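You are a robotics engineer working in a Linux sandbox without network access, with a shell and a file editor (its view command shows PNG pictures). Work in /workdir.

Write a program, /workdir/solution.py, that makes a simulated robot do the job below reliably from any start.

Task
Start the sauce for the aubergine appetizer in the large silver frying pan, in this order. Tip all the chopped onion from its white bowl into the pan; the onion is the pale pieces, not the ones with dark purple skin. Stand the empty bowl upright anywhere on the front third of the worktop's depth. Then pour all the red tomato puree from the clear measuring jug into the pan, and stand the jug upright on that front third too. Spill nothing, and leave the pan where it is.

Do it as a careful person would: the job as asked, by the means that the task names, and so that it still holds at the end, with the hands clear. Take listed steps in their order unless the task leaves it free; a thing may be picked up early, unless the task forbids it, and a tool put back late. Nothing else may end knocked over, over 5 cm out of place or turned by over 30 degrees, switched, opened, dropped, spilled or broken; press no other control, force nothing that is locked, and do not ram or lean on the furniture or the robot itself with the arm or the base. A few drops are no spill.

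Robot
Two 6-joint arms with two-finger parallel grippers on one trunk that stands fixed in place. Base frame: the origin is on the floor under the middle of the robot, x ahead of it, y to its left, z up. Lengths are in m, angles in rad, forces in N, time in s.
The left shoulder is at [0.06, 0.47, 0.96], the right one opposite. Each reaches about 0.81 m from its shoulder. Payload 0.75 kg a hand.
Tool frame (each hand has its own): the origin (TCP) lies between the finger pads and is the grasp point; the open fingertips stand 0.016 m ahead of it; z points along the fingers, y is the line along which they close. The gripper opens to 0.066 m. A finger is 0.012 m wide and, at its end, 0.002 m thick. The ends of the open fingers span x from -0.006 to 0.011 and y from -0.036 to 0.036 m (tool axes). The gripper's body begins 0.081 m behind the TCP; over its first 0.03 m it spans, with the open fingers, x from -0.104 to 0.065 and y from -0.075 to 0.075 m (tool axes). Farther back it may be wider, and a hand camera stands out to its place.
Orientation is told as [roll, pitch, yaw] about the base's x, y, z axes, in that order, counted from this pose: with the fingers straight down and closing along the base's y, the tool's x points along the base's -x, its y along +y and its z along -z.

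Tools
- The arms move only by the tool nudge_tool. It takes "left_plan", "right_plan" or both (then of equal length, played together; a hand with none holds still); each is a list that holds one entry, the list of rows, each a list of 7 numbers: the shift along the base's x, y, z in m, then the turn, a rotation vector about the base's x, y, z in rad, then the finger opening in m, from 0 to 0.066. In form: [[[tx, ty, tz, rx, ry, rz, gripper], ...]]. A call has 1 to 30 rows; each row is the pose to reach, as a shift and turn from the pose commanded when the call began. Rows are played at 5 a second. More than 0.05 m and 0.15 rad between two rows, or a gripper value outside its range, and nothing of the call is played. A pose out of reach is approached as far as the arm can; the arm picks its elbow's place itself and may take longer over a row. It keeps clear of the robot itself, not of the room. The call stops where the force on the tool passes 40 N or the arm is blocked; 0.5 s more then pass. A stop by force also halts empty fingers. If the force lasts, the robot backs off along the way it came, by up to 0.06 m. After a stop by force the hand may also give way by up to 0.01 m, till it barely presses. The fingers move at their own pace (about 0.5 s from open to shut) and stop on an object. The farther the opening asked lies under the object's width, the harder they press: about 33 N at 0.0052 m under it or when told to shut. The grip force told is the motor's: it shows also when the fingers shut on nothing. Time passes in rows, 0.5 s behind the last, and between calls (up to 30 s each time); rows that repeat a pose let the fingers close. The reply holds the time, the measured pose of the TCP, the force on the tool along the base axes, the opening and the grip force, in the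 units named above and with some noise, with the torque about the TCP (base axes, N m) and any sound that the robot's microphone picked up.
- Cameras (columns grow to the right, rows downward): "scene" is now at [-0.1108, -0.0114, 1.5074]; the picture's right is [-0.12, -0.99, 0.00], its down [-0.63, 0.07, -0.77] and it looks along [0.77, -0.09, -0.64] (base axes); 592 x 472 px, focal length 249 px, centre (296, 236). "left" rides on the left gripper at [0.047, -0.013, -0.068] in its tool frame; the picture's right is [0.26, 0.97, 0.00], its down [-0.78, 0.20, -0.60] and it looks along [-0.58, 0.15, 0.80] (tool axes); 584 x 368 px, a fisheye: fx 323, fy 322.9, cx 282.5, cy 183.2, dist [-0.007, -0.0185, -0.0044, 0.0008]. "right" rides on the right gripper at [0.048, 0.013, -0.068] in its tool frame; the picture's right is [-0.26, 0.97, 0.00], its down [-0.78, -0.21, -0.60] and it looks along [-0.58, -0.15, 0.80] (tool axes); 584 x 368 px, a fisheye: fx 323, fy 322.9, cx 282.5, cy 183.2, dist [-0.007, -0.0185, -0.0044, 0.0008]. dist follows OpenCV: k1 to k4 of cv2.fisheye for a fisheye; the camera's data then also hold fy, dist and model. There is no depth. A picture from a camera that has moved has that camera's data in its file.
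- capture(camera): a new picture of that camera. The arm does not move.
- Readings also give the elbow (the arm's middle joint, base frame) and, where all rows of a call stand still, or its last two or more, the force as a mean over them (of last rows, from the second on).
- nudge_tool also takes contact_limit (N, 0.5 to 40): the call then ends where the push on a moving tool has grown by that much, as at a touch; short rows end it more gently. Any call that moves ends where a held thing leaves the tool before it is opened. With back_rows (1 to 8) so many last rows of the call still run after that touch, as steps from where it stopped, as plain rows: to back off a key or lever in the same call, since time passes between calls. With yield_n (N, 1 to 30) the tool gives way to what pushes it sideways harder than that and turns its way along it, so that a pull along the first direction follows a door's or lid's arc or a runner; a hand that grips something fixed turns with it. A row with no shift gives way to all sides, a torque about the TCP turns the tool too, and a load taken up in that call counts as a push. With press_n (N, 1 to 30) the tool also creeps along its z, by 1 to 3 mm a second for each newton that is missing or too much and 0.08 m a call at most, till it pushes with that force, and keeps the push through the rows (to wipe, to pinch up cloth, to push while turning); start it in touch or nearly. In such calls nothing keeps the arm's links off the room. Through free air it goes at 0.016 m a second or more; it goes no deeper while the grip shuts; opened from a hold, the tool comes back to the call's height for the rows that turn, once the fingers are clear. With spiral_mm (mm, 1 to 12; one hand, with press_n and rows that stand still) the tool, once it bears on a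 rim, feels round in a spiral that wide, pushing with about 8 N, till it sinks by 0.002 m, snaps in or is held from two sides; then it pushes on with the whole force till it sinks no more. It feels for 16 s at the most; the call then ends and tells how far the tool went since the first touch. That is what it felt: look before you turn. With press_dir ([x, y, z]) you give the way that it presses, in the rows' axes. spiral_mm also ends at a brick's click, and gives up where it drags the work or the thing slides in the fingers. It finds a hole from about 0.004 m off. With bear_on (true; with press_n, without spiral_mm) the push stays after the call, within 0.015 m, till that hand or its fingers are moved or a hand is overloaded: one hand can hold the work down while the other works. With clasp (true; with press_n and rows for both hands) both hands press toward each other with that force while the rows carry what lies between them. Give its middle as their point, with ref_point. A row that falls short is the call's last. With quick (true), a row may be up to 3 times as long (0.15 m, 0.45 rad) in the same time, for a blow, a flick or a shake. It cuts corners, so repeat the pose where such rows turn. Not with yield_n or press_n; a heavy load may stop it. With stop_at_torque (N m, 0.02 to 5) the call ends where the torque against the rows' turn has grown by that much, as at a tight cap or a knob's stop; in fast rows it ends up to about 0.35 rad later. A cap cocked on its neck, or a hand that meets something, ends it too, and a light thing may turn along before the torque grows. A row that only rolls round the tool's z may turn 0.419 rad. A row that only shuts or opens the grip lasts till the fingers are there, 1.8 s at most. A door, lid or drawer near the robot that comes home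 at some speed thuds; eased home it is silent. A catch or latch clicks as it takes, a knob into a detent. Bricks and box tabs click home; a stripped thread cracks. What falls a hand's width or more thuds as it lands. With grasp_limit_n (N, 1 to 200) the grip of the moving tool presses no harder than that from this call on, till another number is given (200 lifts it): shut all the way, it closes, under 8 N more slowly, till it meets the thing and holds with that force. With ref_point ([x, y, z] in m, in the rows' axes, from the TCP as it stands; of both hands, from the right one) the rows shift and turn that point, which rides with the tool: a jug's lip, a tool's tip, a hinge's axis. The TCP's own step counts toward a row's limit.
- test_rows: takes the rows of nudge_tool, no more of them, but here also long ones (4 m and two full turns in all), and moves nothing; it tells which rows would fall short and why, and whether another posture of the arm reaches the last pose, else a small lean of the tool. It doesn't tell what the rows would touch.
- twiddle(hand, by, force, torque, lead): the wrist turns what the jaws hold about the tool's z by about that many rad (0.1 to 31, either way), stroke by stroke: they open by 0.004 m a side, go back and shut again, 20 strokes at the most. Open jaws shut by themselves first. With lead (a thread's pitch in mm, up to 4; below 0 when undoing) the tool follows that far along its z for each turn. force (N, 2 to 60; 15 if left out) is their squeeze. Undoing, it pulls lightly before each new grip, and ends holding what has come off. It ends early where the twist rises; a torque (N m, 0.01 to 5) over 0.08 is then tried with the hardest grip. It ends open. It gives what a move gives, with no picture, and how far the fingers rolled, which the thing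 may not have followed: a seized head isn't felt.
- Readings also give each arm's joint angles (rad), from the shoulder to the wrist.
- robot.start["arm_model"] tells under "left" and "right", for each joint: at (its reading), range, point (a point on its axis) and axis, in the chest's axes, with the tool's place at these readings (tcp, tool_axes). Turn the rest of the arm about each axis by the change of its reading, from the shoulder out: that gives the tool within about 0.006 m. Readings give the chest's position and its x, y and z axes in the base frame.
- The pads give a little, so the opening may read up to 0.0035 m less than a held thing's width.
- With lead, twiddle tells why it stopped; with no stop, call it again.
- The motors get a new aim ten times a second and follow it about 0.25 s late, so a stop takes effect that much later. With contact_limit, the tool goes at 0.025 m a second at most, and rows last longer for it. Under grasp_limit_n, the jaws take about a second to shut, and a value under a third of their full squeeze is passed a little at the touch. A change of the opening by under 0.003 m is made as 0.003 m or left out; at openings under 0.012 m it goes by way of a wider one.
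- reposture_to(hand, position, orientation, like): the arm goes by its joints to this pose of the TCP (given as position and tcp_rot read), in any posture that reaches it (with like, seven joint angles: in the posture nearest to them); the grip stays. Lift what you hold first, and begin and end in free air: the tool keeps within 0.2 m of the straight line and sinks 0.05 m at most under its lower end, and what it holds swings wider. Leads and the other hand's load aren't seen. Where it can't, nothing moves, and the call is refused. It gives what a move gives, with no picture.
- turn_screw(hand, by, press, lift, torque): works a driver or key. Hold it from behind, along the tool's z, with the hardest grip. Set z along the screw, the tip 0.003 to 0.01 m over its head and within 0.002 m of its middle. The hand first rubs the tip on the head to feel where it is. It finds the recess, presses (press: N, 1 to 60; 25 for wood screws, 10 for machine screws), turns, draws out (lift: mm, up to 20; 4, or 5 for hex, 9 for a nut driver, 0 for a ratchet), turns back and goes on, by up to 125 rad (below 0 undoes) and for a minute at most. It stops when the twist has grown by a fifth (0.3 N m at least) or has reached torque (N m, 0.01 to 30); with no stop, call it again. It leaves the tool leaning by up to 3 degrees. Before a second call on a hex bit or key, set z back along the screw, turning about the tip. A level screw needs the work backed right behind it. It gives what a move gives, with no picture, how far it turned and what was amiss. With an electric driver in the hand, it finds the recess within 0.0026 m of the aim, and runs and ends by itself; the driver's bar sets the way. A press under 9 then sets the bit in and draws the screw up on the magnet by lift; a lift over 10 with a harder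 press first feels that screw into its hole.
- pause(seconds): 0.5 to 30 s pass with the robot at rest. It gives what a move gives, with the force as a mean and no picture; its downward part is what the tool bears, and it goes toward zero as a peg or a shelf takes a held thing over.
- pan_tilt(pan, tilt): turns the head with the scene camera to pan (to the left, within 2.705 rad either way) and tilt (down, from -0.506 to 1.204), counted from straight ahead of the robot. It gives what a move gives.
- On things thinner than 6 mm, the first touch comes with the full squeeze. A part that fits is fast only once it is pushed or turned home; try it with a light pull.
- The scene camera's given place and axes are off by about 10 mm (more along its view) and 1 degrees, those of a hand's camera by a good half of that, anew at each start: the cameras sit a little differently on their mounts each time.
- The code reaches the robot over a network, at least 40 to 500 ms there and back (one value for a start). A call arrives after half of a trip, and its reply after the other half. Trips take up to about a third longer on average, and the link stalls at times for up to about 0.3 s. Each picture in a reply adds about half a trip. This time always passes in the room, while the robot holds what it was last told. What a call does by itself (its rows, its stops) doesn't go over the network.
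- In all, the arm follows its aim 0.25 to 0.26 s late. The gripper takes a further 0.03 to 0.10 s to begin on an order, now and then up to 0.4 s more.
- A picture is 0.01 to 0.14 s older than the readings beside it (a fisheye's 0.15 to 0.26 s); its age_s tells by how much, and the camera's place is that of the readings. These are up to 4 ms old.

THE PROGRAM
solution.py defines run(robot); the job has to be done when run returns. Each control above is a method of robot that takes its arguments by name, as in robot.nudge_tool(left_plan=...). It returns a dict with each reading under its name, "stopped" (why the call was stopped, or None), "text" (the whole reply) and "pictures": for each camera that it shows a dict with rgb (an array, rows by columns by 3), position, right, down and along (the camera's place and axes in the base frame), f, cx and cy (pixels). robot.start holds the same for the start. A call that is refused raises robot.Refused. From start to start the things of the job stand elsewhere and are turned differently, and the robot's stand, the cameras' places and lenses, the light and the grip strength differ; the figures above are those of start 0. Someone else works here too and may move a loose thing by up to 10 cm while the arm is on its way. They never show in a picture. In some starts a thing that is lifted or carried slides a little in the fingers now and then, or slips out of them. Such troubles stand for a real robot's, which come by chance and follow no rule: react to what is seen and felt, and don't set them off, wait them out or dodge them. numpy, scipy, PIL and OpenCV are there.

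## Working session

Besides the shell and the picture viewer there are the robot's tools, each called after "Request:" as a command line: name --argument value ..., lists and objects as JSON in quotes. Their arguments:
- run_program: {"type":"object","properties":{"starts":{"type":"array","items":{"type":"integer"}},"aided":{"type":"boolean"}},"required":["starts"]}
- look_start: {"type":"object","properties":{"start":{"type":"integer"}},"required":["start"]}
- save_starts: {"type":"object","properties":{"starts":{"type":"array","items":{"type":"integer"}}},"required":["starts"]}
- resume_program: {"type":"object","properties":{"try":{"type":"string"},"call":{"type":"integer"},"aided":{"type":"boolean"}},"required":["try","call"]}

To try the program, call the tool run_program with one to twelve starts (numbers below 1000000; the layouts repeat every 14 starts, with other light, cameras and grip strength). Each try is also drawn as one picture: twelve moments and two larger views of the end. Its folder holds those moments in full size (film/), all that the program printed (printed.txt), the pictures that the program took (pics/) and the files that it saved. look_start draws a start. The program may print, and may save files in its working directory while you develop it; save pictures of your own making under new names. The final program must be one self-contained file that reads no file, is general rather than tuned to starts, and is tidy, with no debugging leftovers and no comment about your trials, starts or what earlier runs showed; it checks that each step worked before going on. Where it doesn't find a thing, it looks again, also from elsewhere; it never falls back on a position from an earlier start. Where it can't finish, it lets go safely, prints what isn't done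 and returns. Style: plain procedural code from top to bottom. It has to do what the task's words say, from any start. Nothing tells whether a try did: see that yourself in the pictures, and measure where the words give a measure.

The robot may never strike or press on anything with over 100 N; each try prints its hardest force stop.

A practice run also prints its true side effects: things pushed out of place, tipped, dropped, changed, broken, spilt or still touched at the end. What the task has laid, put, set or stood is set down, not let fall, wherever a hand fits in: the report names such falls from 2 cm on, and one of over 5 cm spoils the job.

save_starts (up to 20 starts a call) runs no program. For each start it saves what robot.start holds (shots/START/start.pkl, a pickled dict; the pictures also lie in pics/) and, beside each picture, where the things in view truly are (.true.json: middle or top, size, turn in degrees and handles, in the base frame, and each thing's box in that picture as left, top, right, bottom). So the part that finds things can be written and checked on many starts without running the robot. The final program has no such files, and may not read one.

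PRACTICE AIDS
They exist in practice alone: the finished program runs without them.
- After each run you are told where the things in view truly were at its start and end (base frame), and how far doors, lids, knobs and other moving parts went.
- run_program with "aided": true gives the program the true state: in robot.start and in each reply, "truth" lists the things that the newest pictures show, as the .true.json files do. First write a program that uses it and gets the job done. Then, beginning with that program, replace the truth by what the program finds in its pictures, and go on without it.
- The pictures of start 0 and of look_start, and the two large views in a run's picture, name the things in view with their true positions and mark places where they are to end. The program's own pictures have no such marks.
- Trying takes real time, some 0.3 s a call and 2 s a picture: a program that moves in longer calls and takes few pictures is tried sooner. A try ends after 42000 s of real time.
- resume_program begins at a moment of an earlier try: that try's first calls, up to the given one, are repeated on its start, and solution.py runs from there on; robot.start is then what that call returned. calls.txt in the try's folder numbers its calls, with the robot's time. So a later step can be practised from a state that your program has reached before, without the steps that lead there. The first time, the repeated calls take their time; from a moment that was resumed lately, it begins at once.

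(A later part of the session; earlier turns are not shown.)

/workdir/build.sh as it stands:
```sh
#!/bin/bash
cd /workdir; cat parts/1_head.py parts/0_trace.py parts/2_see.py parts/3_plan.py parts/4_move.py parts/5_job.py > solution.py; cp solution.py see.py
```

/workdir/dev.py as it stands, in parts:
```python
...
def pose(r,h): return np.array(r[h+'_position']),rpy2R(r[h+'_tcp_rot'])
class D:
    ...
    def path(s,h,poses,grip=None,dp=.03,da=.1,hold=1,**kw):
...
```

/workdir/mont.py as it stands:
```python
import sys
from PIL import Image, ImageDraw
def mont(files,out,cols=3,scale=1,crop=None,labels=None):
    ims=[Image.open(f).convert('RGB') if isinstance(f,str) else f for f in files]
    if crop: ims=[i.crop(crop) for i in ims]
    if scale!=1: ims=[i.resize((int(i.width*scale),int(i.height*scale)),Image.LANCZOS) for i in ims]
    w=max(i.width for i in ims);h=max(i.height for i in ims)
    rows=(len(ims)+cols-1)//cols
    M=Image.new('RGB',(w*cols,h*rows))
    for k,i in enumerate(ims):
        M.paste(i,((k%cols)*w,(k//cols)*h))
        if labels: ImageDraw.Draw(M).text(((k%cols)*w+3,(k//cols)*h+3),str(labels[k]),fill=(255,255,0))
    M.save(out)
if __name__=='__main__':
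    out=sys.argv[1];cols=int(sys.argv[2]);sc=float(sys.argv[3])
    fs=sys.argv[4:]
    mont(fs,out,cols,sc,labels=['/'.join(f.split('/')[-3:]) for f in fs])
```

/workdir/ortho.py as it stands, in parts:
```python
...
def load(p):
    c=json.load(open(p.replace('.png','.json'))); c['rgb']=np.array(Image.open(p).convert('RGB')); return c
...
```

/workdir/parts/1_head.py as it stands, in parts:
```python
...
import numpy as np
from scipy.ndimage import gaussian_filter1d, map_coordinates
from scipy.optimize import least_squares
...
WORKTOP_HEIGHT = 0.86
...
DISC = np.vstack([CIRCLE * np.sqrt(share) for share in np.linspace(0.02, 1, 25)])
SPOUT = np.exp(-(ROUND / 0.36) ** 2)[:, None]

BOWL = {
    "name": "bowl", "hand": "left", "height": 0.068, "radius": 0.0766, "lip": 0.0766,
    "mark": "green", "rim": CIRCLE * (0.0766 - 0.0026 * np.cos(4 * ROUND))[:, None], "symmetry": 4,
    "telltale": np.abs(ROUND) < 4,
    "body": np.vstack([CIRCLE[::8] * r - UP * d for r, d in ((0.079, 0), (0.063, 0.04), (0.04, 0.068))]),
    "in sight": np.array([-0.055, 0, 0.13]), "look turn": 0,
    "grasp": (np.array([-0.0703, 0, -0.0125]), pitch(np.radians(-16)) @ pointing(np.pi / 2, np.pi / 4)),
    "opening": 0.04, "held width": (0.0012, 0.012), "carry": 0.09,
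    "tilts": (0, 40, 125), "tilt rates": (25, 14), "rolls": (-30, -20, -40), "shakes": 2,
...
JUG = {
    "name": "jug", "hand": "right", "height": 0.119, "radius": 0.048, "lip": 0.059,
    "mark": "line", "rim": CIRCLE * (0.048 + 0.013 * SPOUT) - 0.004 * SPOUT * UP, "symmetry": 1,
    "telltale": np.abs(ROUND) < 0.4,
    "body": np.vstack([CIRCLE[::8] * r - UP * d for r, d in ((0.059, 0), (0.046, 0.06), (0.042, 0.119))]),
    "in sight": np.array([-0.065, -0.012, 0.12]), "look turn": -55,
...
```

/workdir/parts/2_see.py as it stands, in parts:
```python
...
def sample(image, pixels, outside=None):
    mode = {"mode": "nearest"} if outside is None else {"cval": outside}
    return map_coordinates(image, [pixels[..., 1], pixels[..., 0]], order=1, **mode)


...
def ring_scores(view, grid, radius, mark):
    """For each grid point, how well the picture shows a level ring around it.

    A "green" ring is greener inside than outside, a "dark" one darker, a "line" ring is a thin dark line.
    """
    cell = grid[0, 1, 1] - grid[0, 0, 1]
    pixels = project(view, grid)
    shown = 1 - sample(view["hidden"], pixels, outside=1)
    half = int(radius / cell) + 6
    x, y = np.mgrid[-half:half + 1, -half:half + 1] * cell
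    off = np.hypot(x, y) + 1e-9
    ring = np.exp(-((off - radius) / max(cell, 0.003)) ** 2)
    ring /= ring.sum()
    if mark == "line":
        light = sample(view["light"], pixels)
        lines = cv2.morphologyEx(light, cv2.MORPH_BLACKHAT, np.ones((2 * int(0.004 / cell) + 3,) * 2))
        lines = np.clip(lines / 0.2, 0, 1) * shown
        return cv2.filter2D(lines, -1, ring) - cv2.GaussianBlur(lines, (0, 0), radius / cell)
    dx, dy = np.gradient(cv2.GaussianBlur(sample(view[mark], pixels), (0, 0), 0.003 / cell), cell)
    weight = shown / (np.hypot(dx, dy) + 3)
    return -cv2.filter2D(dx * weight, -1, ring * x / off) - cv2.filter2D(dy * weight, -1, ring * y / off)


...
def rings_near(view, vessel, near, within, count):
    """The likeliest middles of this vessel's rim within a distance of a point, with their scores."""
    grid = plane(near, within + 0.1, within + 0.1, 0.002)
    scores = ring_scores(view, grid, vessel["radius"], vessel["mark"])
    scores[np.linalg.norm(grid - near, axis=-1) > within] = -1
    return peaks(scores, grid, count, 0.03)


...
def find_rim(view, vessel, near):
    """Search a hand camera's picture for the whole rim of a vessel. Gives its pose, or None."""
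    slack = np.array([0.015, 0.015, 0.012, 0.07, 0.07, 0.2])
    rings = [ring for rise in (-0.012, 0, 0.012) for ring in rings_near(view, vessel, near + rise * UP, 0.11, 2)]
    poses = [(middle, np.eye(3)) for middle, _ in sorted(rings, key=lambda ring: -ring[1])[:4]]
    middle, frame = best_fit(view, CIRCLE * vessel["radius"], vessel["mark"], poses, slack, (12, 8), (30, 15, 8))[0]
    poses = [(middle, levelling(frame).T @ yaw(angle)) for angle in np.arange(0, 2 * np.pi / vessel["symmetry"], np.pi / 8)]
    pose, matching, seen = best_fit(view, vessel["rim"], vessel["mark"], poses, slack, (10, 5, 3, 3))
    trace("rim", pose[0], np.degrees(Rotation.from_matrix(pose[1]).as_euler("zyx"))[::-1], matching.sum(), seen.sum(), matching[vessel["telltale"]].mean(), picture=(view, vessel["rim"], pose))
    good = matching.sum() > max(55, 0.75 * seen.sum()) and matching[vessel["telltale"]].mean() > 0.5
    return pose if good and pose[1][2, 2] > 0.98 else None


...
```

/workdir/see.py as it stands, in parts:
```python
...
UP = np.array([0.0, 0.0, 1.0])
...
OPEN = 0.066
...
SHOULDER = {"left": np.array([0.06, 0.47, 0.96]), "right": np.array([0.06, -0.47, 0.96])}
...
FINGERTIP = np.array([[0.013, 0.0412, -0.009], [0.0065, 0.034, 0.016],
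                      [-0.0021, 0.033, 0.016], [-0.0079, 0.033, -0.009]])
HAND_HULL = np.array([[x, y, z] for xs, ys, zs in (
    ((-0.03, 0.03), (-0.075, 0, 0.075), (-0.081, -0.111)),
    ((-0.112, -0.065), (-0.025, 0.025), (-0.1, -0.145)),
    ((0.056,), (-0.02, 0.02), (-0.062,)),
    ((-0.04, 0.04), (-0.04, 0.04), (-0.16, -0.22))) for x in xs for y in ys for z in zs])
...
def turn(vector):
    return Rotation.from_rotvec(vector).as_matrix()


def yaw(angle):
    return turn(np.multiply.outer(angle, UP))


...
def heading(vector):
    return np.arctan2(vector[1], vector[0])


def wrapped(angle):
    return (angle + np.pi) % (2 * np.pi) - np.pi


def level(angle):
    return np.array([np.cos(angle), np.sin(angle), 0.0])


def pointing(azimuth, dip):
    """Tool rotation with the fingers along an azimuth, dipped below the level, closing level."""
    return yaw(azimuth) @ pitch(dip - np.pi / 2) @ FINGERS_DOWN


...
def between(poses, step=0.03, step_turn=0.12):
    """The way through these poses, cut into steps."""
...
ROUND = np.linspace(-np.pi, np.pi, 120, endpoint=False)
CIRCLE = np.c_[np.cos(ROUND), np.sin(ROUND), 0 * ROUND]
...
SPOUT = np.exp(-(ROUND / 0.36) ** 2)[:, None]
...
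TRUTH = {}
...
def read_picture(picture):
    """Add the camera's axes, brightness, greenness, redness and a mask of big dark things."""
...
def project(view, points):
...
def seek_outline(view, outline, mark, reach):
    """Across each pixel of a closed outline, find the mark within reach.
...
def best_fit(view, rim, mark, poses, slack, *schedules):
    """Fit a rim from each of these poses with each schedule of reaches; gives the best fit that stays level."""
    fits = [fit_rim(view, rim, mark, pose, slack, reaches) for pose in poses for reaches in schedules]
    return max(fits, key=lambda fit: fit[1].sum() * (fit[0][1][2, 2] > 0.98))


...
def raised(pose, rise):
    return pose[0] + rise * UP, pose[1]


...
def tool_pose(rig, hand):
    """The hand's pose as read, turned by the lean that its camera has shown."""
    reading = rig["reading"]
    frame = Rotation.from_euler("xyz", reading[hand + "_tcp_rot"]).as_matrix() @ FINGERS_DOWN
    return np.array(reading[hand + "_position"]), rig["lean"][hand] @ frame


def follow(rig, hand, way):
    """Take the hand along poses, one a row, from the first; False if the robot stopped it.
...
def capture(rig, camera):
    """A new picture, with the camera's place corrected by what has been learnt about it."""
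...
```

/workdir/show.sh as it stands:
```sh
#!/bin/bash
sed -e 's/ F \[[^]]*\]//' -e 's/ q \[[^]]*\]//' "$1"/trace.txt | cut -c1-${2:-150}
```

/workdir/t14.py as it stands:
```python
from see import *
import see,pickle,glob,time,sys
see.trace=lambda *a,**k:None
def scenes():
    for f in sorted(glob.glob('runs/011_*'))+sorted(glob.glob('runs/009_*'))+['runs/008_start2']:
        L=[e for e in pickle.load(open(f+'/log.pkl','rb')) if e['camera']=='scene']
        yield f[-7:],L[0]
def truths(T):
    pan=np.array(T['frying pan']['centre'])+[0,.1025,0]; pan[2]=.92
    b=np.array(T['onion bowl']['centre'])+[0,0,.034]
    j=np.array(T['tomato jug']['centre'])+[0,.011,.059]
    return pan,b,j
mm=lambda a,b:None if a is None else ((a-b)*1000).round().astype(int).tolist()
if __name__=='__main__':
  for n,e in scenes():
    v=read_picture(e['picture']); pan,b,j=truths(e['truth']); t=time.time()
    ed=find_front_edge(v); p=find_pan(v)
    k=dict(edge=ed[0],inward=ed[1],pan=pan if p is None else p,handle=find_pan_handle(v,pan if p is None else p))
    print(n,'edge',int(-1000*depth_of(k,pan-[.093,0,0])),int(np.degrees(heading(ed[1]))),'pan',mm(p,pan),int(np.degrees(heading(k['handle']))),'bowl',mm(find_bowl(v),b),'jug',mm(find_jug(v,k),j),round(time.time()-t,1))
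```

```bash
cd /workdir; ./show.sh runs/012_start17 140 | grep -v "bowl?" | sed -n '1,200p' | awk '/jug\?/{f=1} f' | head -70
```

```text
   . jug? [0.558, -0.319, 0.979] 0.192
   . survey [0.4, 0.098, 0.815] [1.0, 0.0, 0.0] [0.485, -0.057, 0.92] [0.052, -0.999, 0.0] [0.558, -0.319, 0.979]
t88.6 r [ 0.5   -0.257  1.084] err [ 1  0 -2] [-1  1  0] w 0.0661 0 
   . rim [0.569, -0.311, 0.981] [-0.873, 0.269, 102.482] 106 120 0.333
t91.2 r [ 0.469 -0.28   1.091] err [  3   4 -11] [-1  2  0] w 0.0661 0 
   . rim [0.567, -0.311, 0.981] [-1.081, -1.229, 90.668] 109 120 0.333
t93.5 r [ 0.471 -0.249  1.13 ] err [-3 -3 12] [ 0 -2  1] w 0.0661 0 
   . rim [0.567, -0.31, 0.982] [-2.012, -0.457, 86.638] 106 120 0.267
t98.3 r [ 0.359 -0.549  1.164] err [-1  1  4] [1 0 0] w 0.0661 0 
   . pan? [0.481, -0.057, 0.923] 70 120
   . jug? [0.561, -0.322, 0.979] 0.194
   . survey [0.4, 0.098, 0.815] [1.0, 0.0, 0.0] [0.484, -0.057, 0.92] [0.052, -0.999, 0.0] [0.561, -0.322, 0.979]
t103.6 r [ 0.504 -0.262  1.081] err [ 2 -2 -5] [-1  0  0] w 0.0661 0 
   . rim [0.568, -0.312, 0.981] [-0.876, 0.409, 102.308] 107 120 0.333
t106.3 r [ 0.473 -0.281  1.09 ] err [  4   5 -12] [-1  2  0] w 0.0661 0 
   . rim [0.567, -0.311, 0.98] [-0.484, -1.551, 92.009] 109 120 0.333
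t108.8 r [ 0.474 -0.251  1.13 ] err [-4 -3 12] [ 0 -2  0] w 0.0661 0 
   . rim [0.569, -0.311, 0.981] [-1.693, -0.191, 88.07] 106 120 0.267
t113.6 r [ 0.36  -0.55   1.165] err [-1  0  5] [0 0 0] w 0.0661 0 
   . pan? [0.485, -0.057, 0.922] 73 120
   . jug? [0.561, -0.319, 0.979] 0.183
   . survey [0.405, 0.098, 0.815] [1.0, 0.0, 0.0] [0.487, -0.057, 0.92] [0.052, -0.999, 0.0] [0.561, -0.319, 0.979]
t119.1 r [ 0.502 -0.258  1.081] err [ 0 -1 -5] [-1  0  0] w 0.0661 0 
   . rim [0.568, -0.311, 0.982] [-1.324, 0.708, 102.908] 106 120 0.4
t121.7 r [ 0.473 -0.278  1.091] err [  4   5 -11] [-1  2  0] w 0.0661 0 
   . rim [0.567, -0.31, 0.981] [-0.807, -1.154, 91.894] 108 120 0.267
t124.1 r [ 0.474 -0.249  1.129] err [-4 -3 11] [ 0 -2  0] w 0.0661 0 
   . rim [0.57, -0.31, 0.982] [-1.556, -0.681, 88.179] 106 120 0.267
t128.9 r [ 0.359 -0.549  1.166] err [-1  1  6] [1 0 0] w 0.0661 0 
   . pan? [0.485, -0.058, 0.923] 79 120
   . jug? [0.564, -0.322, 0.979] 0.195
   . survey [0.405, 0.098, 0.815] [1.0, 0.0, 0.0] [0.488, -0.058, 0.92] [0.052, -0.999, 0.0] [0.564, -0.322, 0.979]
t134.3 r [ 0.507 -0.261  1.08 ] err [ 2 -2 -5] [-1  0  0] w 0.0661 0 
   . rim [0.569, -0.313, 0.982] [-0.976, 0.287, 102.261] 106 120 0.333
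t136.8 r [ 0.476 -0.281  1.09 ] err [  3   5 -12] [0 2 0] w 0.0661 0 
   . rim [0.566, -0.309, 0.981] [-0.714, -0.843, 90.579] 108 120 0.267
t139.5 r [ 0.478 -0.251  1.13 ] err [-3 -3 13] [ 0 -2  1] w 0.0661 0 
   . rim [0.569, -0.311, 0.981] [-0.733, -0.206, 100.737] 107 120 0.333
t144.3 r [ 0.359 -0.551  1.165] err [-1 -1  5] [0 0 0] w 0.0661 0 
   . pan? [0.477, -0.059, 0.925] 66 120
   . jug? [0.558, -0.322, 0.979] 0.201
   . survey [0.4, 0.098, 0.815] [1.0, 0.0, 0.0] [0.483, -0.06, 0.92] [0.052, -0.999, 0.0] [0.558, -0.322, 0.979]
t149.8 r [ 0.499 -0.26   1.081] err [ 0  0 -5] [-1  0  0] w 0.0661 0 
   . rim [0.569, -0.311, 0.981] [-1.296, 0.131, 88.542] 105 120 0.2
t152.3 r [ 0.47  -0.282  1.091] err [  4   4 -11] [-1  2  0] w 0.0661 0 
   . rim [0.567, -0.31, 0.98] [-0.771, -1.296, 91.668] 109 120 0.333
t154.8 r [ 0.47  -0.252  1.13 ] err [-4 -4 12] [ 0 -2  0] w 0.0661 0 
   . rim [0.568, -0.31, 0.981] [-1.579, -0.79, 89.376] 106 120 0.267
t159.5 r [ 0.36  -0.55   1.165] err [0 0 5] [1 0 0] w 0.0661 0 
   . pan? [0.485, -0.055, 0.923] 71 120
   . jug? [0.561, -0.316, 0.979] 0.178
   . survey [0.405, 0.098, 0.815] [1.0, 0.0, 0.0] [0.488, -0.055, 0.92] [0.052, -0.999, 0.0] [0.561, -0.316, 0.979]
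t165.6 r [ 0.502 -0.255  1.082] err [ 0 -1 -4] [-1  0  1] w 0.0661 0 
   . rim [0.57, -0.312, 0.981] [-1.291, 0.417, 88.055] 105 120 0.2
t168.2 r [ 0.473 -0.276  1.09 ] err [  4   5 -12] [-1  2  0] w 0.0661 0 
   . rim [0.567, -0.31, 0.981] [-0.906, -0.887, 90.896] 108 120 0.267
t170.6 r [ 0.474 -0.247  1.13 ] err [-3 -4 12] [ 0 -2  1] w 0.0661 0 
   . rim [0.57, -0.311, 0.981] [-1.729, -0.516, 88.363] 105 120 0.2
t175.5 r [ 0.358 -0.55   1.166] err [-2  0  6] [1 0 0] w 0.0661 0 
   . pan? [0.481, -0.058, 0.925] 78 120
   . jug? [0.561, -0.319, 0.979] 0.192
   . survey [0.4, 0.098, 0.815] [1.0, 0.0, 0.0] [0.485, -0.058, 0.92] [0.052, -0.999, 0.0] [0.561, -0.319, 0.979]
t181.0 r [ 0.504 -0.258  1.082] err [ 2 -1 -4] [-1  0  0] w 0.0661 0 
   . rim [0.569, -0.312, 0.981] [-0.947, 0.352, 102.08] 108 120 0.4
t183.7 r [ 0.472 -0.278  1.09 ] err [  3   5 -12] [0 2 0] w 0.0661 0 
   . rim [0.567, -0.31, 0.981] [-0.575, -1.404, 92.061] 109 120 0.333
t186.0 r [ 0.474 -0.249  1.13 ] err [-4 -4 12] [ 0 -2  1] w 0.0661 0 
   . rim [0.568, -0.31, 0.982] [-1.698, -0.477, 87.588] 106 120 0.267
t190.7 r [ 0.36  -0.549  1.166] err [0 1 6] [1 0 0] w 0.0661 0 
   . pan? [0.481, -0.058, 0.925] 79 120
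```

```bash
cd /workdir && ./show.sh runs/012_start14 140 | grep -v "bowl?" | awk '/jug\?/{f=1} f' | head -120
```

```text
   . jug? [0.609, -0.256, 0.979] 0.185
   . survey [0.46, 0.098, 0.815] [1.0, 0.0, 0.0] [0.556, 0.003, 0.92] [0.0, -1.0, 0.0] [0.609, -0.256, 0.979]
t85.8 r [ 0.517 -0.214  1.071] err [-2 -1 -2] [-1  0  0] w 0.0661 0 
   . rim [0.617, -0.262, 0.977] [1.014, -1.138, 85.661] 105 120 0.267
t88.6 r [ 0.515 -0.25   1.081] err [  5   2 -21] [-1  2 -1] w 0.0661 0 
   . rim [0.617, -0.261, 0.978] [1.548, -3.001, 88.309] 120 120 1.0
   . covered 0.697
   . look [0.611, -0.264, 0.974] 88.268 lean [-1.547, 3.002, 0.0]
   TRUE [0.615, -0.282, 0.92] yaw -90.0 tilt 0 [0.86, 0.98] ('ERR', [-4.0, 7.0, -6.0])
t92.8 r [ 0.54  -0.268  1.063] err [-3 -3 24] [-4 -2  2] w 0.0661 0 
t94.6 r [ 0.543 -0.262  1.01 ] err [-1  3  1] [-1  0  0] w 0.0661 0 
   . confirm [-0.047, -9.367, -4.443] [-1.506, 3.745, -4.274] 93 111
   TRUE [0.615, -0.282, 0.92] yaw -90.0 tilt 0 [0.86, 0.98] ('ERR', [-1.0, -1.0, -6.0])
t96.9 r [ 0.543 -0.262  1.007] err [ 0  0 -3] [0 0 0] w 0.0339 0 
t98.1 r [ 0.553 -0.282  0.996] err [-1 -2 -2] [0 0 0] w 0.0339 0 
t98.9 r [ 0.555 -0.281  0.998] err [ 0 -1  0] [0 0 0] w 0.0339 0 
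t100.5 r [ 0.573 -0.293  0.974] err [-1  3  0] [0 1 0] w 0.0339 0 
t102.0 r [ 0.587 -0.303  0.962] err [2 1 3] [0 0 0] w 0.0339 0 
t102.8 r [ 0.588 -0.304  0.962] err [3 1 2] [ 0 -1  0] w 0.0339 0 
t103.7 r [ 0.585 -0.304  0.961] err [0 0 2] [0 0 0] w 0.0344 2 
t105.3 r [ 0.584 -0.305  0.963] err [-1  0  2] [0 0 0] w 0.0064 27 
   TRUE [0.615, -0.277, 0.922] yaw -84.0 tilt 4 [0.859, 0.986] ('ERR', [-0.0, -6.0, -8.0])
t108.1 r [ 0.608 -0.307  1.022] err [ -2  -3 -68] [0 1 0] w 0.0 19 stopped in row 8 (right hand): the held thing left the tool; the commande
   TRUE [0.615, -0.268, 0.92] yaw -133.0 tilt 0 [0.86, 0.98] 
t109.8 r [ 0.607 -0.307  1.022] err [0 0 0] [0 0 0] w 0.0339 0 
t111.7 r [ 0.577 -0.279  1.047] err [  2   1 -18] [-1  1  0] w 0.0339 0 
t113.5 r [ 0.519 -0.22   1.095] err [-3  0 22] [ 1 -1 -1] w 0.0661 0 
   . rim [0.623, -0.248, 0.983] [0.462, -0.986, 44.726] 119 120 1.0
   . covered 0.824
   . look [0.621, -0.249, 0.981] 44.722 lean [-0.644, 0.19, -0.011]
   TRUE [0.615, -0.268, 0.92] yaw -133.0 tilt 0 [0.86, 0.98] ('ERR', [-2.0, 11.0, 2.0])
t117.7 r [ 0.604 -0.314  1.052] err [-2  1  6] [0 1 1] w 0.0661 0 
t119.1 r [ 0.607 -0.317  1.017] err [ 1 -2  1] [0 0 0] w 0.0661 0 
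   . confirm [3.298, -15.516, 4.893] [0.111, -2.288, -0.484] 93 106
   TRUE [0.615, -0.268, 0.92] yaw -133.0 tilt 0 [0.86, 0.98] ('ERR', [0.0, -5.0, 6.0])
t121.5 r [ 0.608 -0.318  1.015] err [ 1 -1 -3] [ 0  0 -1] w 0.0339 0 
t122.5 r [ 0.615 -0.322  1.013] err [-1  2  3] [0 0 0] w 0.0339 0 
t123.3 r [ 0.616 -0.325  1.009] err [ 0  0 -1] [0 0 0] w 0.0339 0 
t124.9 r [ 0.634 -0.311  0.982] err [-2 -2 -4] [0 0 0] w 0.0339 0 
t125.7 r [ 0.637 -0.31   0.984] err [ 1 -1 -2] [0 0 0] w 0.0339 0 
t126.9 r [ 0.646 -0.301  0.972] err [-2 -1  1] [0 0 0] w 0.0339 0 
t128.5 r [ 0.647 -0.3    0.972] err [1 1 0] [0 0 0] w 0.0062 27 
   TRUE [0.609, -0.266, 0.923] yaw -123.0 tilt 6 [0.854, 0.991] ('ERR', [8.0, -8.0, 3.0])
t131.7 r [ 0.668 -0.3    1.084] err [ 1  0 -6] [-1  1  0] w 0.0042 26 
   TRUE [0.64, -0.263, 1.029] yaw -129.0 tilt 10 [0.956, 1.103] 
   . plan 0.808 136.722 30.0
t135.1 r [ 0.617 -0.109  1.087] err [ 2  1 -3] [-2  0  0] w 0.0042 28 
   . pan? [0.57, 0.002, 0.908] 95 120
   . pan now [-0.174, -0.773, 0.0]
   TRUE [0.605, -0.068, 1.035] yaw -149.0 tilt 12 [0.958, 1.111] 
t136.7 r [ 0.617 -0.106  1.018] err [  1   5 -32] [-2  2  0] w 0.0042 27 
t142.3 r [ 0.597 -0.089  1.08 ] err [ 3  1 10] [0 1 3] w 0.0039 28 
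t147.9 r [ 0.565 -0.071  1.074] err [-2 -6 29] [0 0 2] w 0.0036 27 
t153.7 r [ 0.519 -0.018  1.076] err [-2  2  0] [-2  2  2] w 0.0036 27 
t156.2 r [ 0.521 -0.022  1.074] err [ 1 -1 -2] [0 0 0] w 0.0036 27 
   TRUE [0.575, -0.036, 1.069] yaw -111.0 tilt 122 [0.982, 1.156] 
t162.2 r [ 0.612 -0.11   1.09 ] err [ -3   0 -10] [-5  4 -3] w 0.0034 27 
t164.8 r [ 0.671 -0.3    1.087] err [ 4  0 -3] [ 2  2 -1] w 0.0034 27 
t165.6 r [ 0.671 -0.302  1.079] err [  4  -1 -11] [0 1 0] w 0.0034 27 
t166.6 r [ 0.667 -0.299  1.09 ] err [0 2 0] [0 0 0] w 0.0034 27 
t168.8 r [ 0.659 -0.301  1.002] err [-8  0  6] [0 0 0] w 0.0034 27 
t169.6 r [ 0.664 -0.302  1.012] err [-3 -1 16] [ 1 -2  0] w 0.0034 28 
t170.4 r [ 0.668 -0.302  1.01 ] err [ 1 -2  4] [0 0 0] w 0.0034 27 
t171.2 r [ 0.668 -0.298  1.007] err [1 2 3] [0 0 0] w 0.0034 27 
t172.0 r [ 0.668 -0.298  1.002] err [1 2 1] [0 0 0] w 0.0034 26 
t172.8 r [ 0.666 -0.3    0.996] err [-1  1 -1] [0 0 0] w 0.0034 27 
t173.6 r [ 0.667 -0.301  0.991] err [0 0 1] [0 0 0] w 0.0034 27 
t174.4 r [ 0.668 -0.301  0.985] err [ 1 -1  0] [0 0 0] w 0.0034 27 
t175.2 r [ 0.667 -0.301  0.979] err [ 0 -1  0] [0 0 0] w 0.0034 27 
t176.0 r [ 0.667 -0.299  0.977] err [0 1 3] [1 0 0] w 0.0034 27 
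t176.8 r [ 0.669 -0.302  0.975] err [ 2 -2  5] [ 1 -1 -1] w 0.0034 27 
t177.7 r [ 0.669 -0.302  0.975] err [ 2 -2  6] [ 1  0 -1] w 0.0036 27 
   TRUE [0.64, -0.257, 0.925] yaw -133.0 tilt 15 [0.847, 1.003] 
t178.6 r [ 0.665 -0.302  0.976] err [ -4   1 -19] [-1  2  1] w 0.0034 27 
   TRUE [0.635, -0.258, 0.925] yaw -132.0 tilt 13 [0.849, 1.001] 
t180.4 r [ 0.664 -0.301  0.976] err [0 1 0] [0 0 0] w 0.0344 0 
t182.4 r [ 0.633 -0.324  1.016] err [  1   3 -23] [0 2 0] w 0.0344 0 
t184.8 r [ 0.545 -0.245  1.099] err [ 0 -2 26] [-3 -2  2] w 0.0661 0 
   . rim [0.645, -0.228, 0.978] [0.305, 2.338, 50.658] 98 100 0.133
t186.9 r [ 0.535 -0.231  1.091] err [2 0 3] [-1  0  0] w 0.0661 0 
   . rim [0.645, -0.225, 0.979] [1.147, 2.755, 49.853] 90 93 0.2
t189.6 r [ 0.513 -0.17   1.06 ] err [-2  2 -1] [0 0 1] w 0.0661 0 
   . rim [0.645, -0.225, 0.975] [0.15, 3.708, -47.219] 90 100 0.467
t195.4 r [ 0.36  -0.547  1.16 ] err [0 3 0] [2 1 1] w 0.0661 0 
   . pan? [0.57, 0.004, 0.907] 107 120
   . survey [0.46, 0.098, 0.815] [1.0, 0.0, 0.0] [0.555, 0.004, 0.92] [0.0, -1.0, 0.0] [0.657, -0.227, 0.979]
t201.4 r [ 0.546 -0.214  1.056] err [ 0 -4 -2] [-1  0  0] w 0.0661 0 
   . rim [0.649, -0.228, 0.977] [0.077, 2.38, 40.999] 111 120 0.867
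   . covered 0.003
   . look [0.652, -0.228, 0.981] 41.0 lean [-0.822, 0.099, -0.015]
   TRUE [0.647, -0.243, 0.92] yaw -136.0 tilt 0 [0.86, 0.98] ('ERR', [-3.0, 7.0, 2.0])
t207.0 r [ 0.362 -0.551  1.16 ] err [ 2 -1  0] [1 1 1] w 0.0661 0 
```

```bash
cd /workdir && ls runs/012_start14/fit* runs/012_start17/fit* | tr '\n' ' ' | sed 's#runs/012_start##g' | cut -c1-600; python3 - <<'E'
from mont import mont
mont(['runs/012_start17/fit04.png','runs/012_start17/fit05.png','runs/012_start17/fit06.png','runs/012_start14/fit04.png','runs/012_start14/fit05.png','runs/012_start14/fit09.png'],'v/m.png',3,1.7,crop=(150,40,440,270))
E
```

```text
14/fit01.png 14/fit02.png 14/fit03.png 14/fit04.png 14/fit05.png 14/fit06.png 14/fit07.png 14/fit08.png 14/fit09.png 14/fit10.png 14/fit11.png 14/fit12.png 17/fit01.png 17/fit02.png 17/fit03.png 17/fit04.png 17/fit05.png 17/fit06.png 17/fit07.png 17/fit08.png 17/fit09.png 17/fit10.png 17/fit11.png 17/fit12.png 17/fit13.png 17/fit14.png 17/fit15.png 17/fit16.png 17/fit17.png 17/fit18.png 17/fit19.png 17/fit20.png 17/fit21.png 17/fit22.png 17/fit23.png 17/fit24.png 17/fit25.png 17/fit26.png 17/fit27.png 
```

View /workdir/v/m.png

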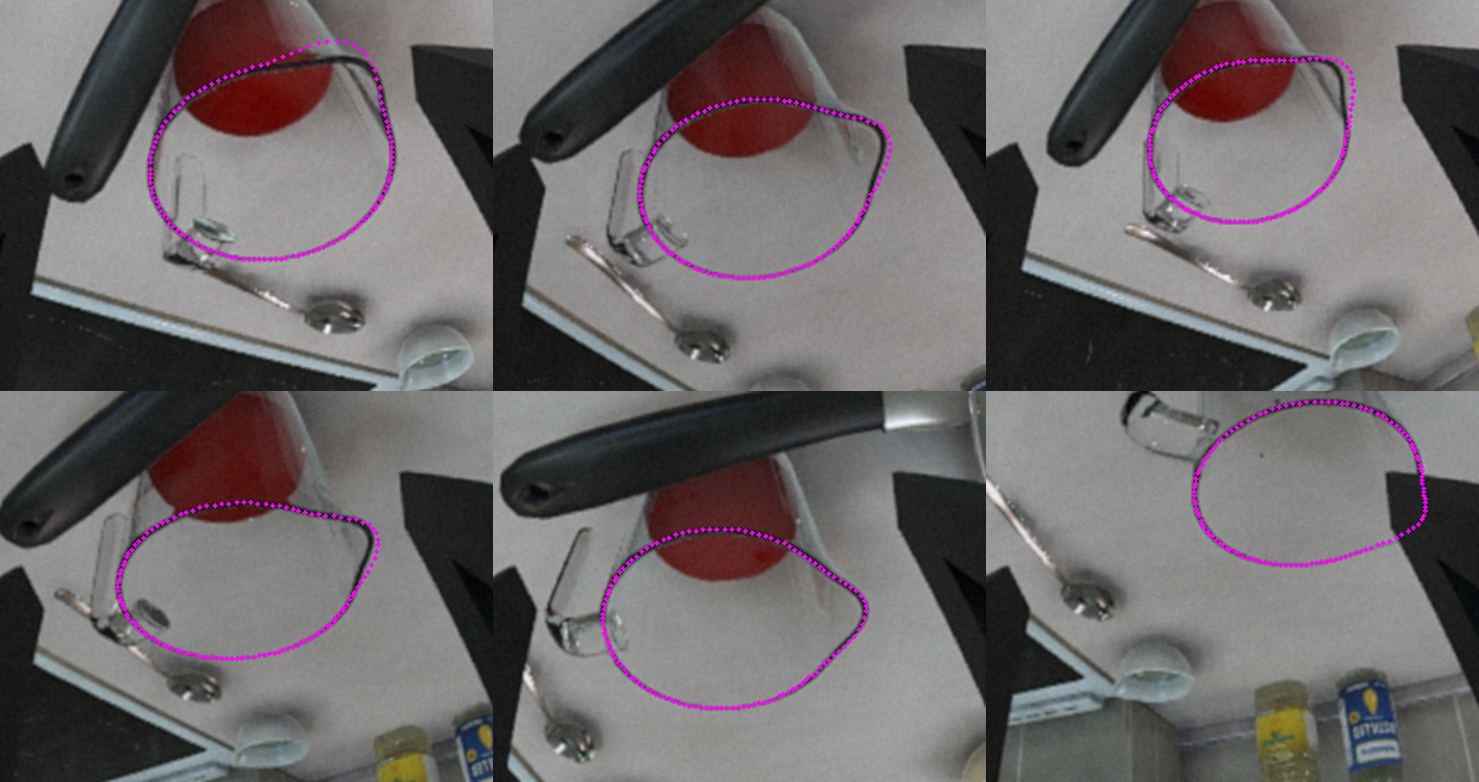

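```bash
cd /workdir && cat > t23.py <<'E'
from t14 import *
def hv(e):
    v=read_picture(e['picture']); c=e['camera']; e.setdefault('lean',{c:np.eye(3)}); place,frame=tool_pose(e,c); lean=e['lean'][c]
    v.update(position=place+lean@(v['position']-place)+frame@e['mount'].get(c,np.zeros(3)),axes=lean@v['axes']); return v,(place,frame)
if __name__=='__main__':
  data=[]
  for f,sel in (('runs/012_start14',slice(1,None)),('runs/012_start17',slice(1,5)),('runs/012_start21',slice(1,5)),('runs/011_start29',slice(-1,None)),('runs/011_start32',slice(-1,None)),('runs/011_start38',slice(-1,None))):
    for e in [e for e in pickle.load(open(f+'/log.pkl','rb')) if e['camera']=='right'][sel]:
        v,tool=hv(e); t=e['truth']['tomato jug']; y=np.radians(t['yaw']+180); T=np.array(t['centre'])+.059*UP+.011*level(y)
        slack=np.array([0.015,0.015,0.012,0.07,0.07,0.2])
        poses=[(T+d,yaw(y)) for d in np.vstack([np.eye(3),-np.eye(3)])*.008]
        p,m,s=best_fit(v,CIRCLE*(.048+.011*SPOUT)-.004*SPOUT*UP,'line',poses,slack,(30,15,8,5,3),(12,8,5,3))
        if m.sum()>70: data.append((v,p,y,T))
  print(len(data))
  def rim(x):
    S=np.exp(-np.abs(ROUND/x[1])**x[3])[:,None]; return CIRCLE*(.048+x[0]*S)-x[2]*S*UP
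  x=np.array([.011,.36,.004,2.]); P=[d[1] for d in data]
  for it,reach in enumerate((5,4,3,3)):
    obs=[seek_outline(d[0],project(d[0],rim(x)@p[1].T+p[0]),'line',reach) for d,p in zip(data,P)]
    def res(z):
        r=rim(z[:4]); out=[]
        for k,(d,p,o) in enumerate(zip(data,P,obs)):
            c=z[4+6*k:10+6*k]; out.append(((project(d[0],r@(turn(c[3:])@p[1]).T+p[0]+c[:3])-o[1])*o[0]).sum(1)[o[2]]); out.append(c/np.array([.01]*3+[.1]*3))
        return np.concatenate(out)
    z=least_squares(res,np.r_[x,np.zeros(6*len(P))],loss='cauchy',x_scale=np.r_[.002,.05,.002,.3,np.tile([.003]*3+[.03]*3,len(P))],max_nfev=15).x
    x=z[:4]; P=[(p[0]+z[4+6*k:7+6*k],turn(z[7+6*k:10+6*k])@p[1]) for k,p in enumerate(P)]; print(x.round(4),np.median(np.abs(res(z))))
  print([round(np.degrees(wrapped(heading(p[1][:,0])-d[2]))) for d,p in zip(data,P)])
E
python3 t23.py; ls runs/012_start14/film; ./show.sh runs/012_start14 130 | grep -v "bowl?" | awk '/jug\?/{exit} 1' | grep -E "TRUE|look|head|confirm|pan now|survey|covered"; grep "left the tool" runs/012_start14/trace.txt | cut -c150-600; grep -E "^t.*r " runs/009_start14/trace.txt | grep -B2 -A1 "left the tool" | cut -c1-260
```

```text
20
[9.5000e-03 2.9920e-01 7.0000e-04 2.1354e+00] 0.4888825781601551
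[ 0.0099  0.3082 -0.      2.0013] 0.2914450793317196
[ 9.9000e-03  3.1010e-01 -1.0000e-04  2.0112e+00] 0.14952143809116047
[ 9.9000e-03  3.1080e-01 -1.0000e-04  2.0187e+00] 0.10256377871869299
[4, 4, 3, 3, 4, 4, 6, 9, 1, 7, 8, 5, 7, -10, 2, 4, 2, 2, 1, 6]
00_0s.png
01_23s.png
02_32s.png
03_50s.png
04_66s.png
05_81s.png
06_95s.png
07_118s.png
08_132s.png
09_156s.png
10_178s.png
11_207s.png
   . survey [0.455, 0.098, 0.815] [1.0, 0.0, 0.0] [0.537, 0.004, 0.92] [0.052, -0.999, 0.0] [0.57, 0.281, 0.928]
   . covered 0.483
   . look [0.573, 0.278, 0.928] 78.498 lean [-1.474, -0.261, 0.0]
   TRUE [0.574, 0.279, 0.895] yaw 169.0 tilt 0 [0.86, 0.929] ('ERR', [-1.0, -1.0, -1.0])
   . head 0.468 [0.002, -0.002, 0.0] pan [0.539, 0.002, 0.92] edge [0.457, 0.096, 0.815]
   . confirm [-2.138, -3.941, 1.357] [-1.102, 0.083, -2.638] 64 68
   TRUE [0.574, 0.279, 0.895] yaw 169.0 tilt 0 [0.86, 0.929] ('ERR', [-3.0, -4.0, -1.0])
   TRUE [0.574, 0.28, 0.895] yaw 168.0 tilt 1 [0.859, 0.931] ('ERR', [-3.0, -5.0, -1.0])
   TRUE [0.57, 0.281, 0.93] yaw 166.0 tilt 6 [0.888, 0.972] 
   . pan now [-0.618, -4.769, 0.0]
   TRUE [0.591, 0.095, 0.986] yaw 178.0 tilt 7 [0.938, 1.033] 
   TRUE [0.538, 0.037, 1.035] yaw 121.0 tilt 124 [0.93, 1.14] 
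   TRUE [0.568, 0.279, 0.895] yaw 165.0 tilt 1 [0.859, 0.931] 
   TRUE [0.568, 0.278, 0.895] yaw 167.0 tilt 0 [0.86, 0.929] 
   . covered 0.0
   . look [0.566, 0.277, 0.93] 76.22 lean [-1.975, -1.318, -0.002]
   TRUE [0.568, 0.278, 0.895] yaw 167.0 tilt 0 [0.86, 0.929] ('ERR', [-2.0, -1.0, 1.0])
d thing left the tool; the commanded pose is now the measured onegrep: runs/009_start14/trace.txt: No such file or directory
```

View /workdir/runs/012_start14/film.png

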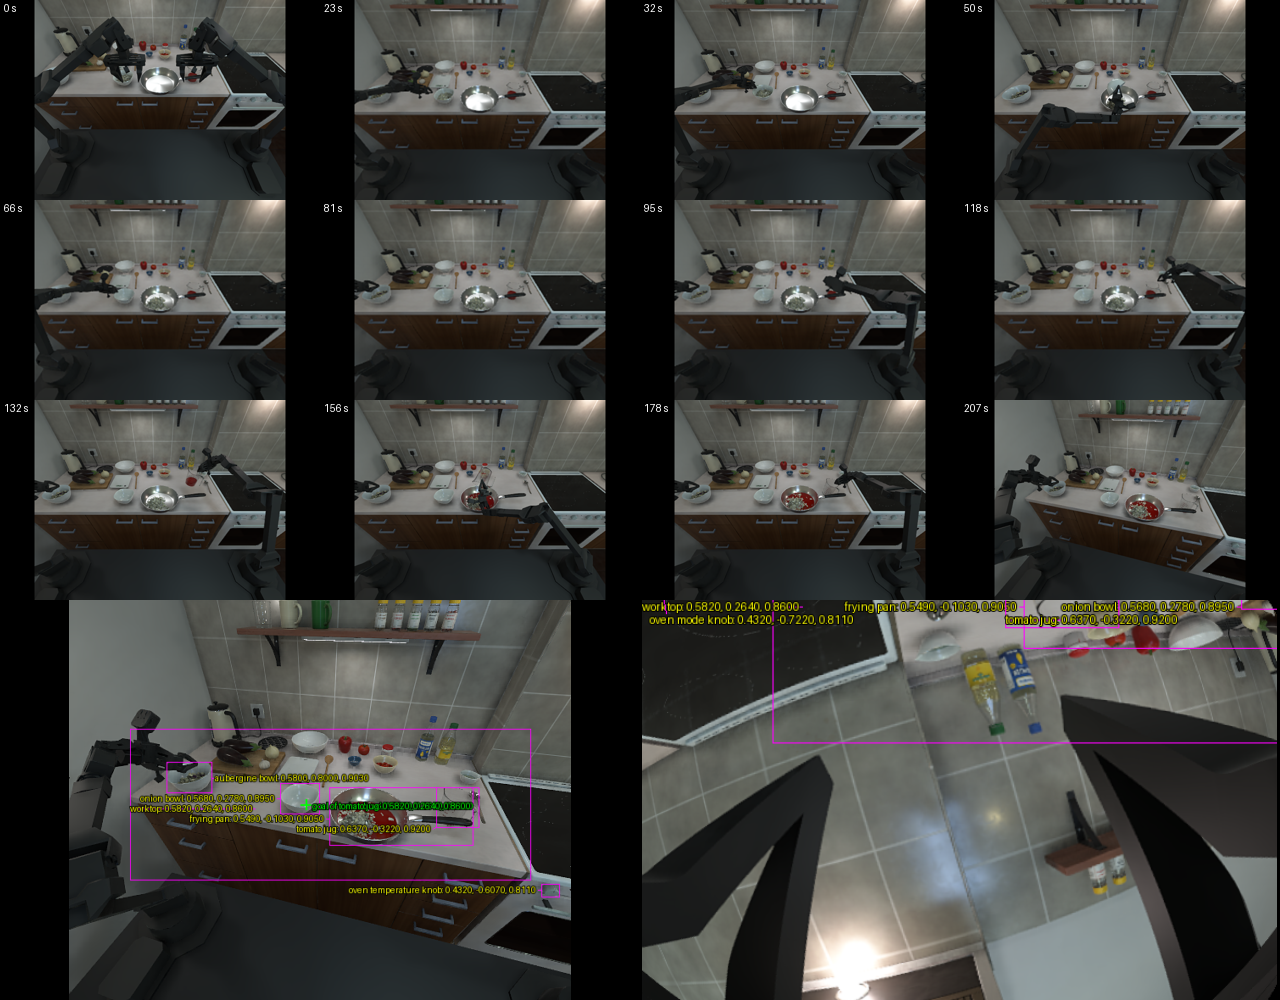

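```bash
cd /workdir && tail -4 runs/012_start14/calls.txt; cat > solution.py <<'E'
import sys; sys.path.insert(0,'/workdir')
from see import *
def run(robot):
    rig = {"robot": robot, "reading": robot.start, "grip": {"left": OPEN, "right": OPEN}, "lean": {"left": np.eye(3), "right": np.eye(3)}, "mount": {"right":np.zeros(3)}, "head shift": np.zeros(3)}
    rig["reading"]=robot.pan_tilt(pan=0.25,tilt=.7)
    way=between([tool_pose(rig,'right'),raised(tool_pose(rig,'right'),.004),(SHOULDER['right']+[.3,-.08,.2],pointing(.2,np.radians(30)))],.024,.1)
    for k in range(0,len(way)-1,3):
        follow(rig,'right',way[k:k+4]); capture(rig,'scene'); p,R=tool_pose(rig,'right')
        print(p.round(3),'lowest part of hand',(np.vstack([HAND_HULL,FINGERTIP])@R.T+p)[:,2].min().round(3),TRUTH['tomato jug']['centre'])
E
```

```text
127 196.8 s capture
128 201.4 s nudge_tool
129 201.5 s capture
130 207.0 s nudge_tool
```

Request:
resume_program --try "012_start14" --call 129 --aided true

```text
start 14: the program ran to its end; ended at 211 s after 13 calls; force stops 0; side effects: none; picture: runs/013_start14/film.png
truly, at the start (base frame, m): onion bowl middle [0.574, 0.279, 0.895], turned 169.0 degrees; frying pan middle [0.55, -0.103, 0.905], turned -90.0 degrees; worktop top [0.582, 0.264, 0.86], turned -90.0 degrees; tomato jug middle [0.615, -0.282, 0.92], turned -90.0 degrees
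truly, at the end (base frame, m): onion bowl middle [0.568, 0.278, 0.895], turned 167.0 degrees; frying pan middle [0.549, -0.103, 0.905], turned -91.0 degrees; worktop top [0.582, 0.264, 0.86], turned -90.0 degrees; tomato jug middle [0.637, -0.322, 0.92], turned -136.0 degrees; oven temperature knob middle [0.432, -0.607, 0.811], turned to 0.0 degrees (shut 0.0, open 250.0); oven mode knob middle [0.432, -0.722, 0.811], turned to 0.0 degrees (shut 0.0, open 120.0); aubergine bowl middle [0.58, 0.8, 0.903], turned -90.0 degrees
truly, parts that move: oven temperature knob turns from 0 (shut) to 250 (open) degrees: 0 at the start, 0 to 0 on the way, 0 at the end; oven mode knob turns from 0 (shut) to 120 (open) degrees: 0 at the start, 0 to 0 on the way, 0 at the end; top narrow drawer slides from 0 (shut) to 380 (open) mm: 0 at the start, 0 to 0 on the way, 0 at the end; second narrow drawer slides from 0 (shut) to 380 (open) mm: 0 at the start, 0 to 0 on the way, 0 at the end
[ 0.527 -0.246  1.057] lowest part of hand 1.04 [0.637, -0.322, 0.92]
[ 0.493 -0.313  1.097] lowest part of hand 1.081 [0.637, -0.322, 0.92]
[ 0.459 -0.373  1.109] lowest part of hand 1.093 [0.637, -0.322, 0.92]
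[ 0.426 -0.433  1.128] lowest part of hand 1.113 [0.637, -0.322, 0.92]
[ 0.392 -0.491  1.145] lowest part of hand 1.131 [0.637, -0.322, 0.92]
[ 0.358 -0.553  1.163] lowest part of hand 1.145 [0.637, -0.322, 0.92]
```

```bash
cd /workdir && python3 - <<'E'
p='parts/1_head.py'; s=open(p).read()
s=s.replace("SPOUT = np.exp(-(ROUND / 0.36) ** 2)[:, None]","SPOUT = np.exp(-(ROUND / 0.31) ** 2)[:, None]")
s=s.replace('"rim": CIRCLE * (0.048 + 0.013 * SPOUT) - 0.004 * SPOUT * UP,','"rim": CIRCLE * (0.048 + 0.01 * SPOUT),').replace('"lip": 0.059','"lip": 0.058').replace("((0.059, 0), (0.046","((0.058, 0), (0.046")
s=s.replace('"carry": 0.09,','"carry": 0.11,')
open(p,'w').write(s)
p='parts/2_see.py'; s=open(p).read()
i=s.index('''    if mark == "line":
        light = sample'''); j=s.index("    dx, dy = np.gradient(cv2")
s=s[:i]+'''    if mark == "line":
        light = sample(view["light"], pixels)
        xx, xy, yy = (gaussian_filter(light, 0.003 / cell, order) * (0.003 / cell) ** 2 for order in ((2, 0), (1, 1), (0, 2)))
        across = np.hypot(xx - yy, 2 * xy) + 1e-9
        depth = np.maximum(xx + yy + across, 0) / 2
        weight = shown * depth / (depth + 0.01) / across
        return (cv2.filter2D((xx - yy) * weight, -1, ring * (x * x - y * y) / off ** 2)
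                + cv2.filter2D(2 * xy * weight, -1, ring * 2 * x * y / off ** 2))
'''+s[j:]
s=s.replace('''    """Search a hand camera's picture for the whole rim of a vessel. Gives its pose, or None."""''','''    """Search a hand camera's picture for a vessel's rim. Gives its pose, or None, and whether its turn is sure."""''')
s=s.replace("np.pi / 8)]\n    pose, matching","np.pi / 12)]\n    pose, matching")
s=s.replace('''    good = matching.sum() > max(55, 0.75 * seen.sum()) and matching[vessel["telltale"]].mean() > 0.5
    return pose if good and pose[1][2, 2] > 0.98 else None
''','''    good = (matching.sum() > max(55, 0.75 * seen.sum()) and pose[1][2, 2] > 0.98
            and abs(pose[0][2] - WORKTOP_HEIGHT - vessel["height"]) < 0.035)
    return pose if good else None, matching[vessel["telltale"]].mean() > 0.65
''')
open(p,'w').write(s)
p='parts/1_head.py'; s=open(p).read()
s=s.replace("import gaussian_filter1d, map","import gaussian_filter, gaussian_filter1d, map")
open(p,'w').write(s)
E
./build.sh; cat > t24.py <<'E'
from t14 import *
S=list(scenes())
for f in ['runs/012_start14','runs/009_start15','runs/009_start17','runs/008_start2']:
    L=[e for e in pickle.load(open(f+'/log.pkl','rb')) if e['camera']=='scene']; S.append((f[-7:]+'e',L[-1]))
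for n,e in S:
    v=read_picture(e['picture']); t=e['truth']['tomato jug']; j=np.array(t['centre'])+.059*UP-.011*level(np.radians(t['yaw'])); b=np.array(e['truth']['onion bowl']['centre'])+.034*UP
    print(n,[(mm(p,j)[:2],round(float(s),2)) for p,s in rings_near(v,JUG,j,.16,3)],[(mm(p,b)[:2],round(float(s),2)) for p,s in rings_near(v,BOWL,b,.16,2)])
E
python3 t24.py
```

```text
start28 [([8, 0], 0.41), ([-44, -10], 0.24), ([-142, -16], 0.23)] [([-2, 4], 0.45), ([-142, -8], 0.23)]
start29 [([8, 14], 0.41), ([-46, -10], 0.2), ([-60, -40], 0.2)] [([0, 24], 0.44), ([28, 36], 0.26)]
start30 [([10, 8], 0.42), ([-52, -18], 0.22), ([-154, 10], 0.2)] [([2, 12], 0.51), ([-16, -12], 0.23)]
start31 [([4, 12], 0.49), ([-48, -4], 0.23), ([-142, 6], 0.22)] [([-2, 2], 0.47), ([120, 104], 0.26)]
start32 [([30, -10], 0.37), ([-20, -22], 0.23), ([-34, 112], 0.21)] [([20, 2], 0.48), ([-4, -16], 0.25)]
start33 [([20, -30], 0.32), ([-132, -44], 0.23), ([-34, -38], 0.22)] [([14, -18], 0.38), ([-14, -30], 0.23)]
start34 [([20, 14], 0.4), ([-38, -12], 0.23), ([-126, -16], 0.2)] [([16, 30], 0.4), ([-12, 18], 0.29)]
start35 [([24, 2], 0.42), ([-150, 0], 0.23), ([-32, -10], 0.21)] [([18, 8], 0.43), ([-12, 8], 0.27)]
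start36 [([8, 8], 0.51), ([-44, -16], 0.22), ([-56, 76], 0.21)] [([10, 16], 0.44), ([-14, -2], 0.25)]
start37 [([42, -12], 0.34), ([-68, 38], 0.26), ([-118, 108], 0.24)] [([16, 10], 0.48), ([112, 8], 0.21)]
start38 [([0, -24], 0.48), ([-48, -46], 0.22), ([-62, 48], 0.21)] [([-10, -36], 0.5), ([148, 48], 0.26)]
start39 [([6, 12], 0.45), ([-70, 120], 0.2), ([32, -38], 0.19)] [([12, 16], 0.4), ([94, 30], 0.25)]
start14 [([0, 10], 0.46), ([-54, -10], 0.23), ([-142, -16], 0.21)] [([-2, 2], 0.49), ([-24, -20], 0.25)]
start15 [([-12, -2], 0.41), ([-62, -20], 0.21), ([-158, -16], 0.2)] [([-22, -26], 0.43), ([120, 70], 0.26)]
start17 [([-16, 12], 0.53), ([-158, 2], 0.23), ([-64, 10], 0.2)] [([-26, 0], 0.44), ([112, 96], 0.3)]
start21 [([32, -30], 0.31), ([-144, -28], 0.23), ([-28, -32], 0.22)] [([34, -2], 0.38), ([4, -8], 0.3)]
_start2 [([-28, 22], 0.39), ([-90, -2], 0.23), ([-86, 96], 0.2)] [([-20, 22], 0.51), ([-38, -2], 0.23)]
start14e [([0, 10], 0.42), ([-100, 12], 0.21), ([-94, -72], 0.21)] [([-2, 4], 0.52), ([-12, -60], 0.25)]
start15e [([-14, -2], 0.25), ([-94, -52], 0.25), ([-34, -122], 0.22)] [([-20, -26], 0.44), ([10, -20], 0.29)]
start17e [([-90, 36], 0.23), ([-94, -74], 0.2), ([-102, -6], 0.19)] [([-26, 0], 0.51), ([112, 112], 0.27)]
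_start2e [([-34, 20], 0.19), ([150, -42], 0.19), ([64, -54], 0.19)] [([-18, 24], 0.54), ([-36, 0], 0.27)]
```

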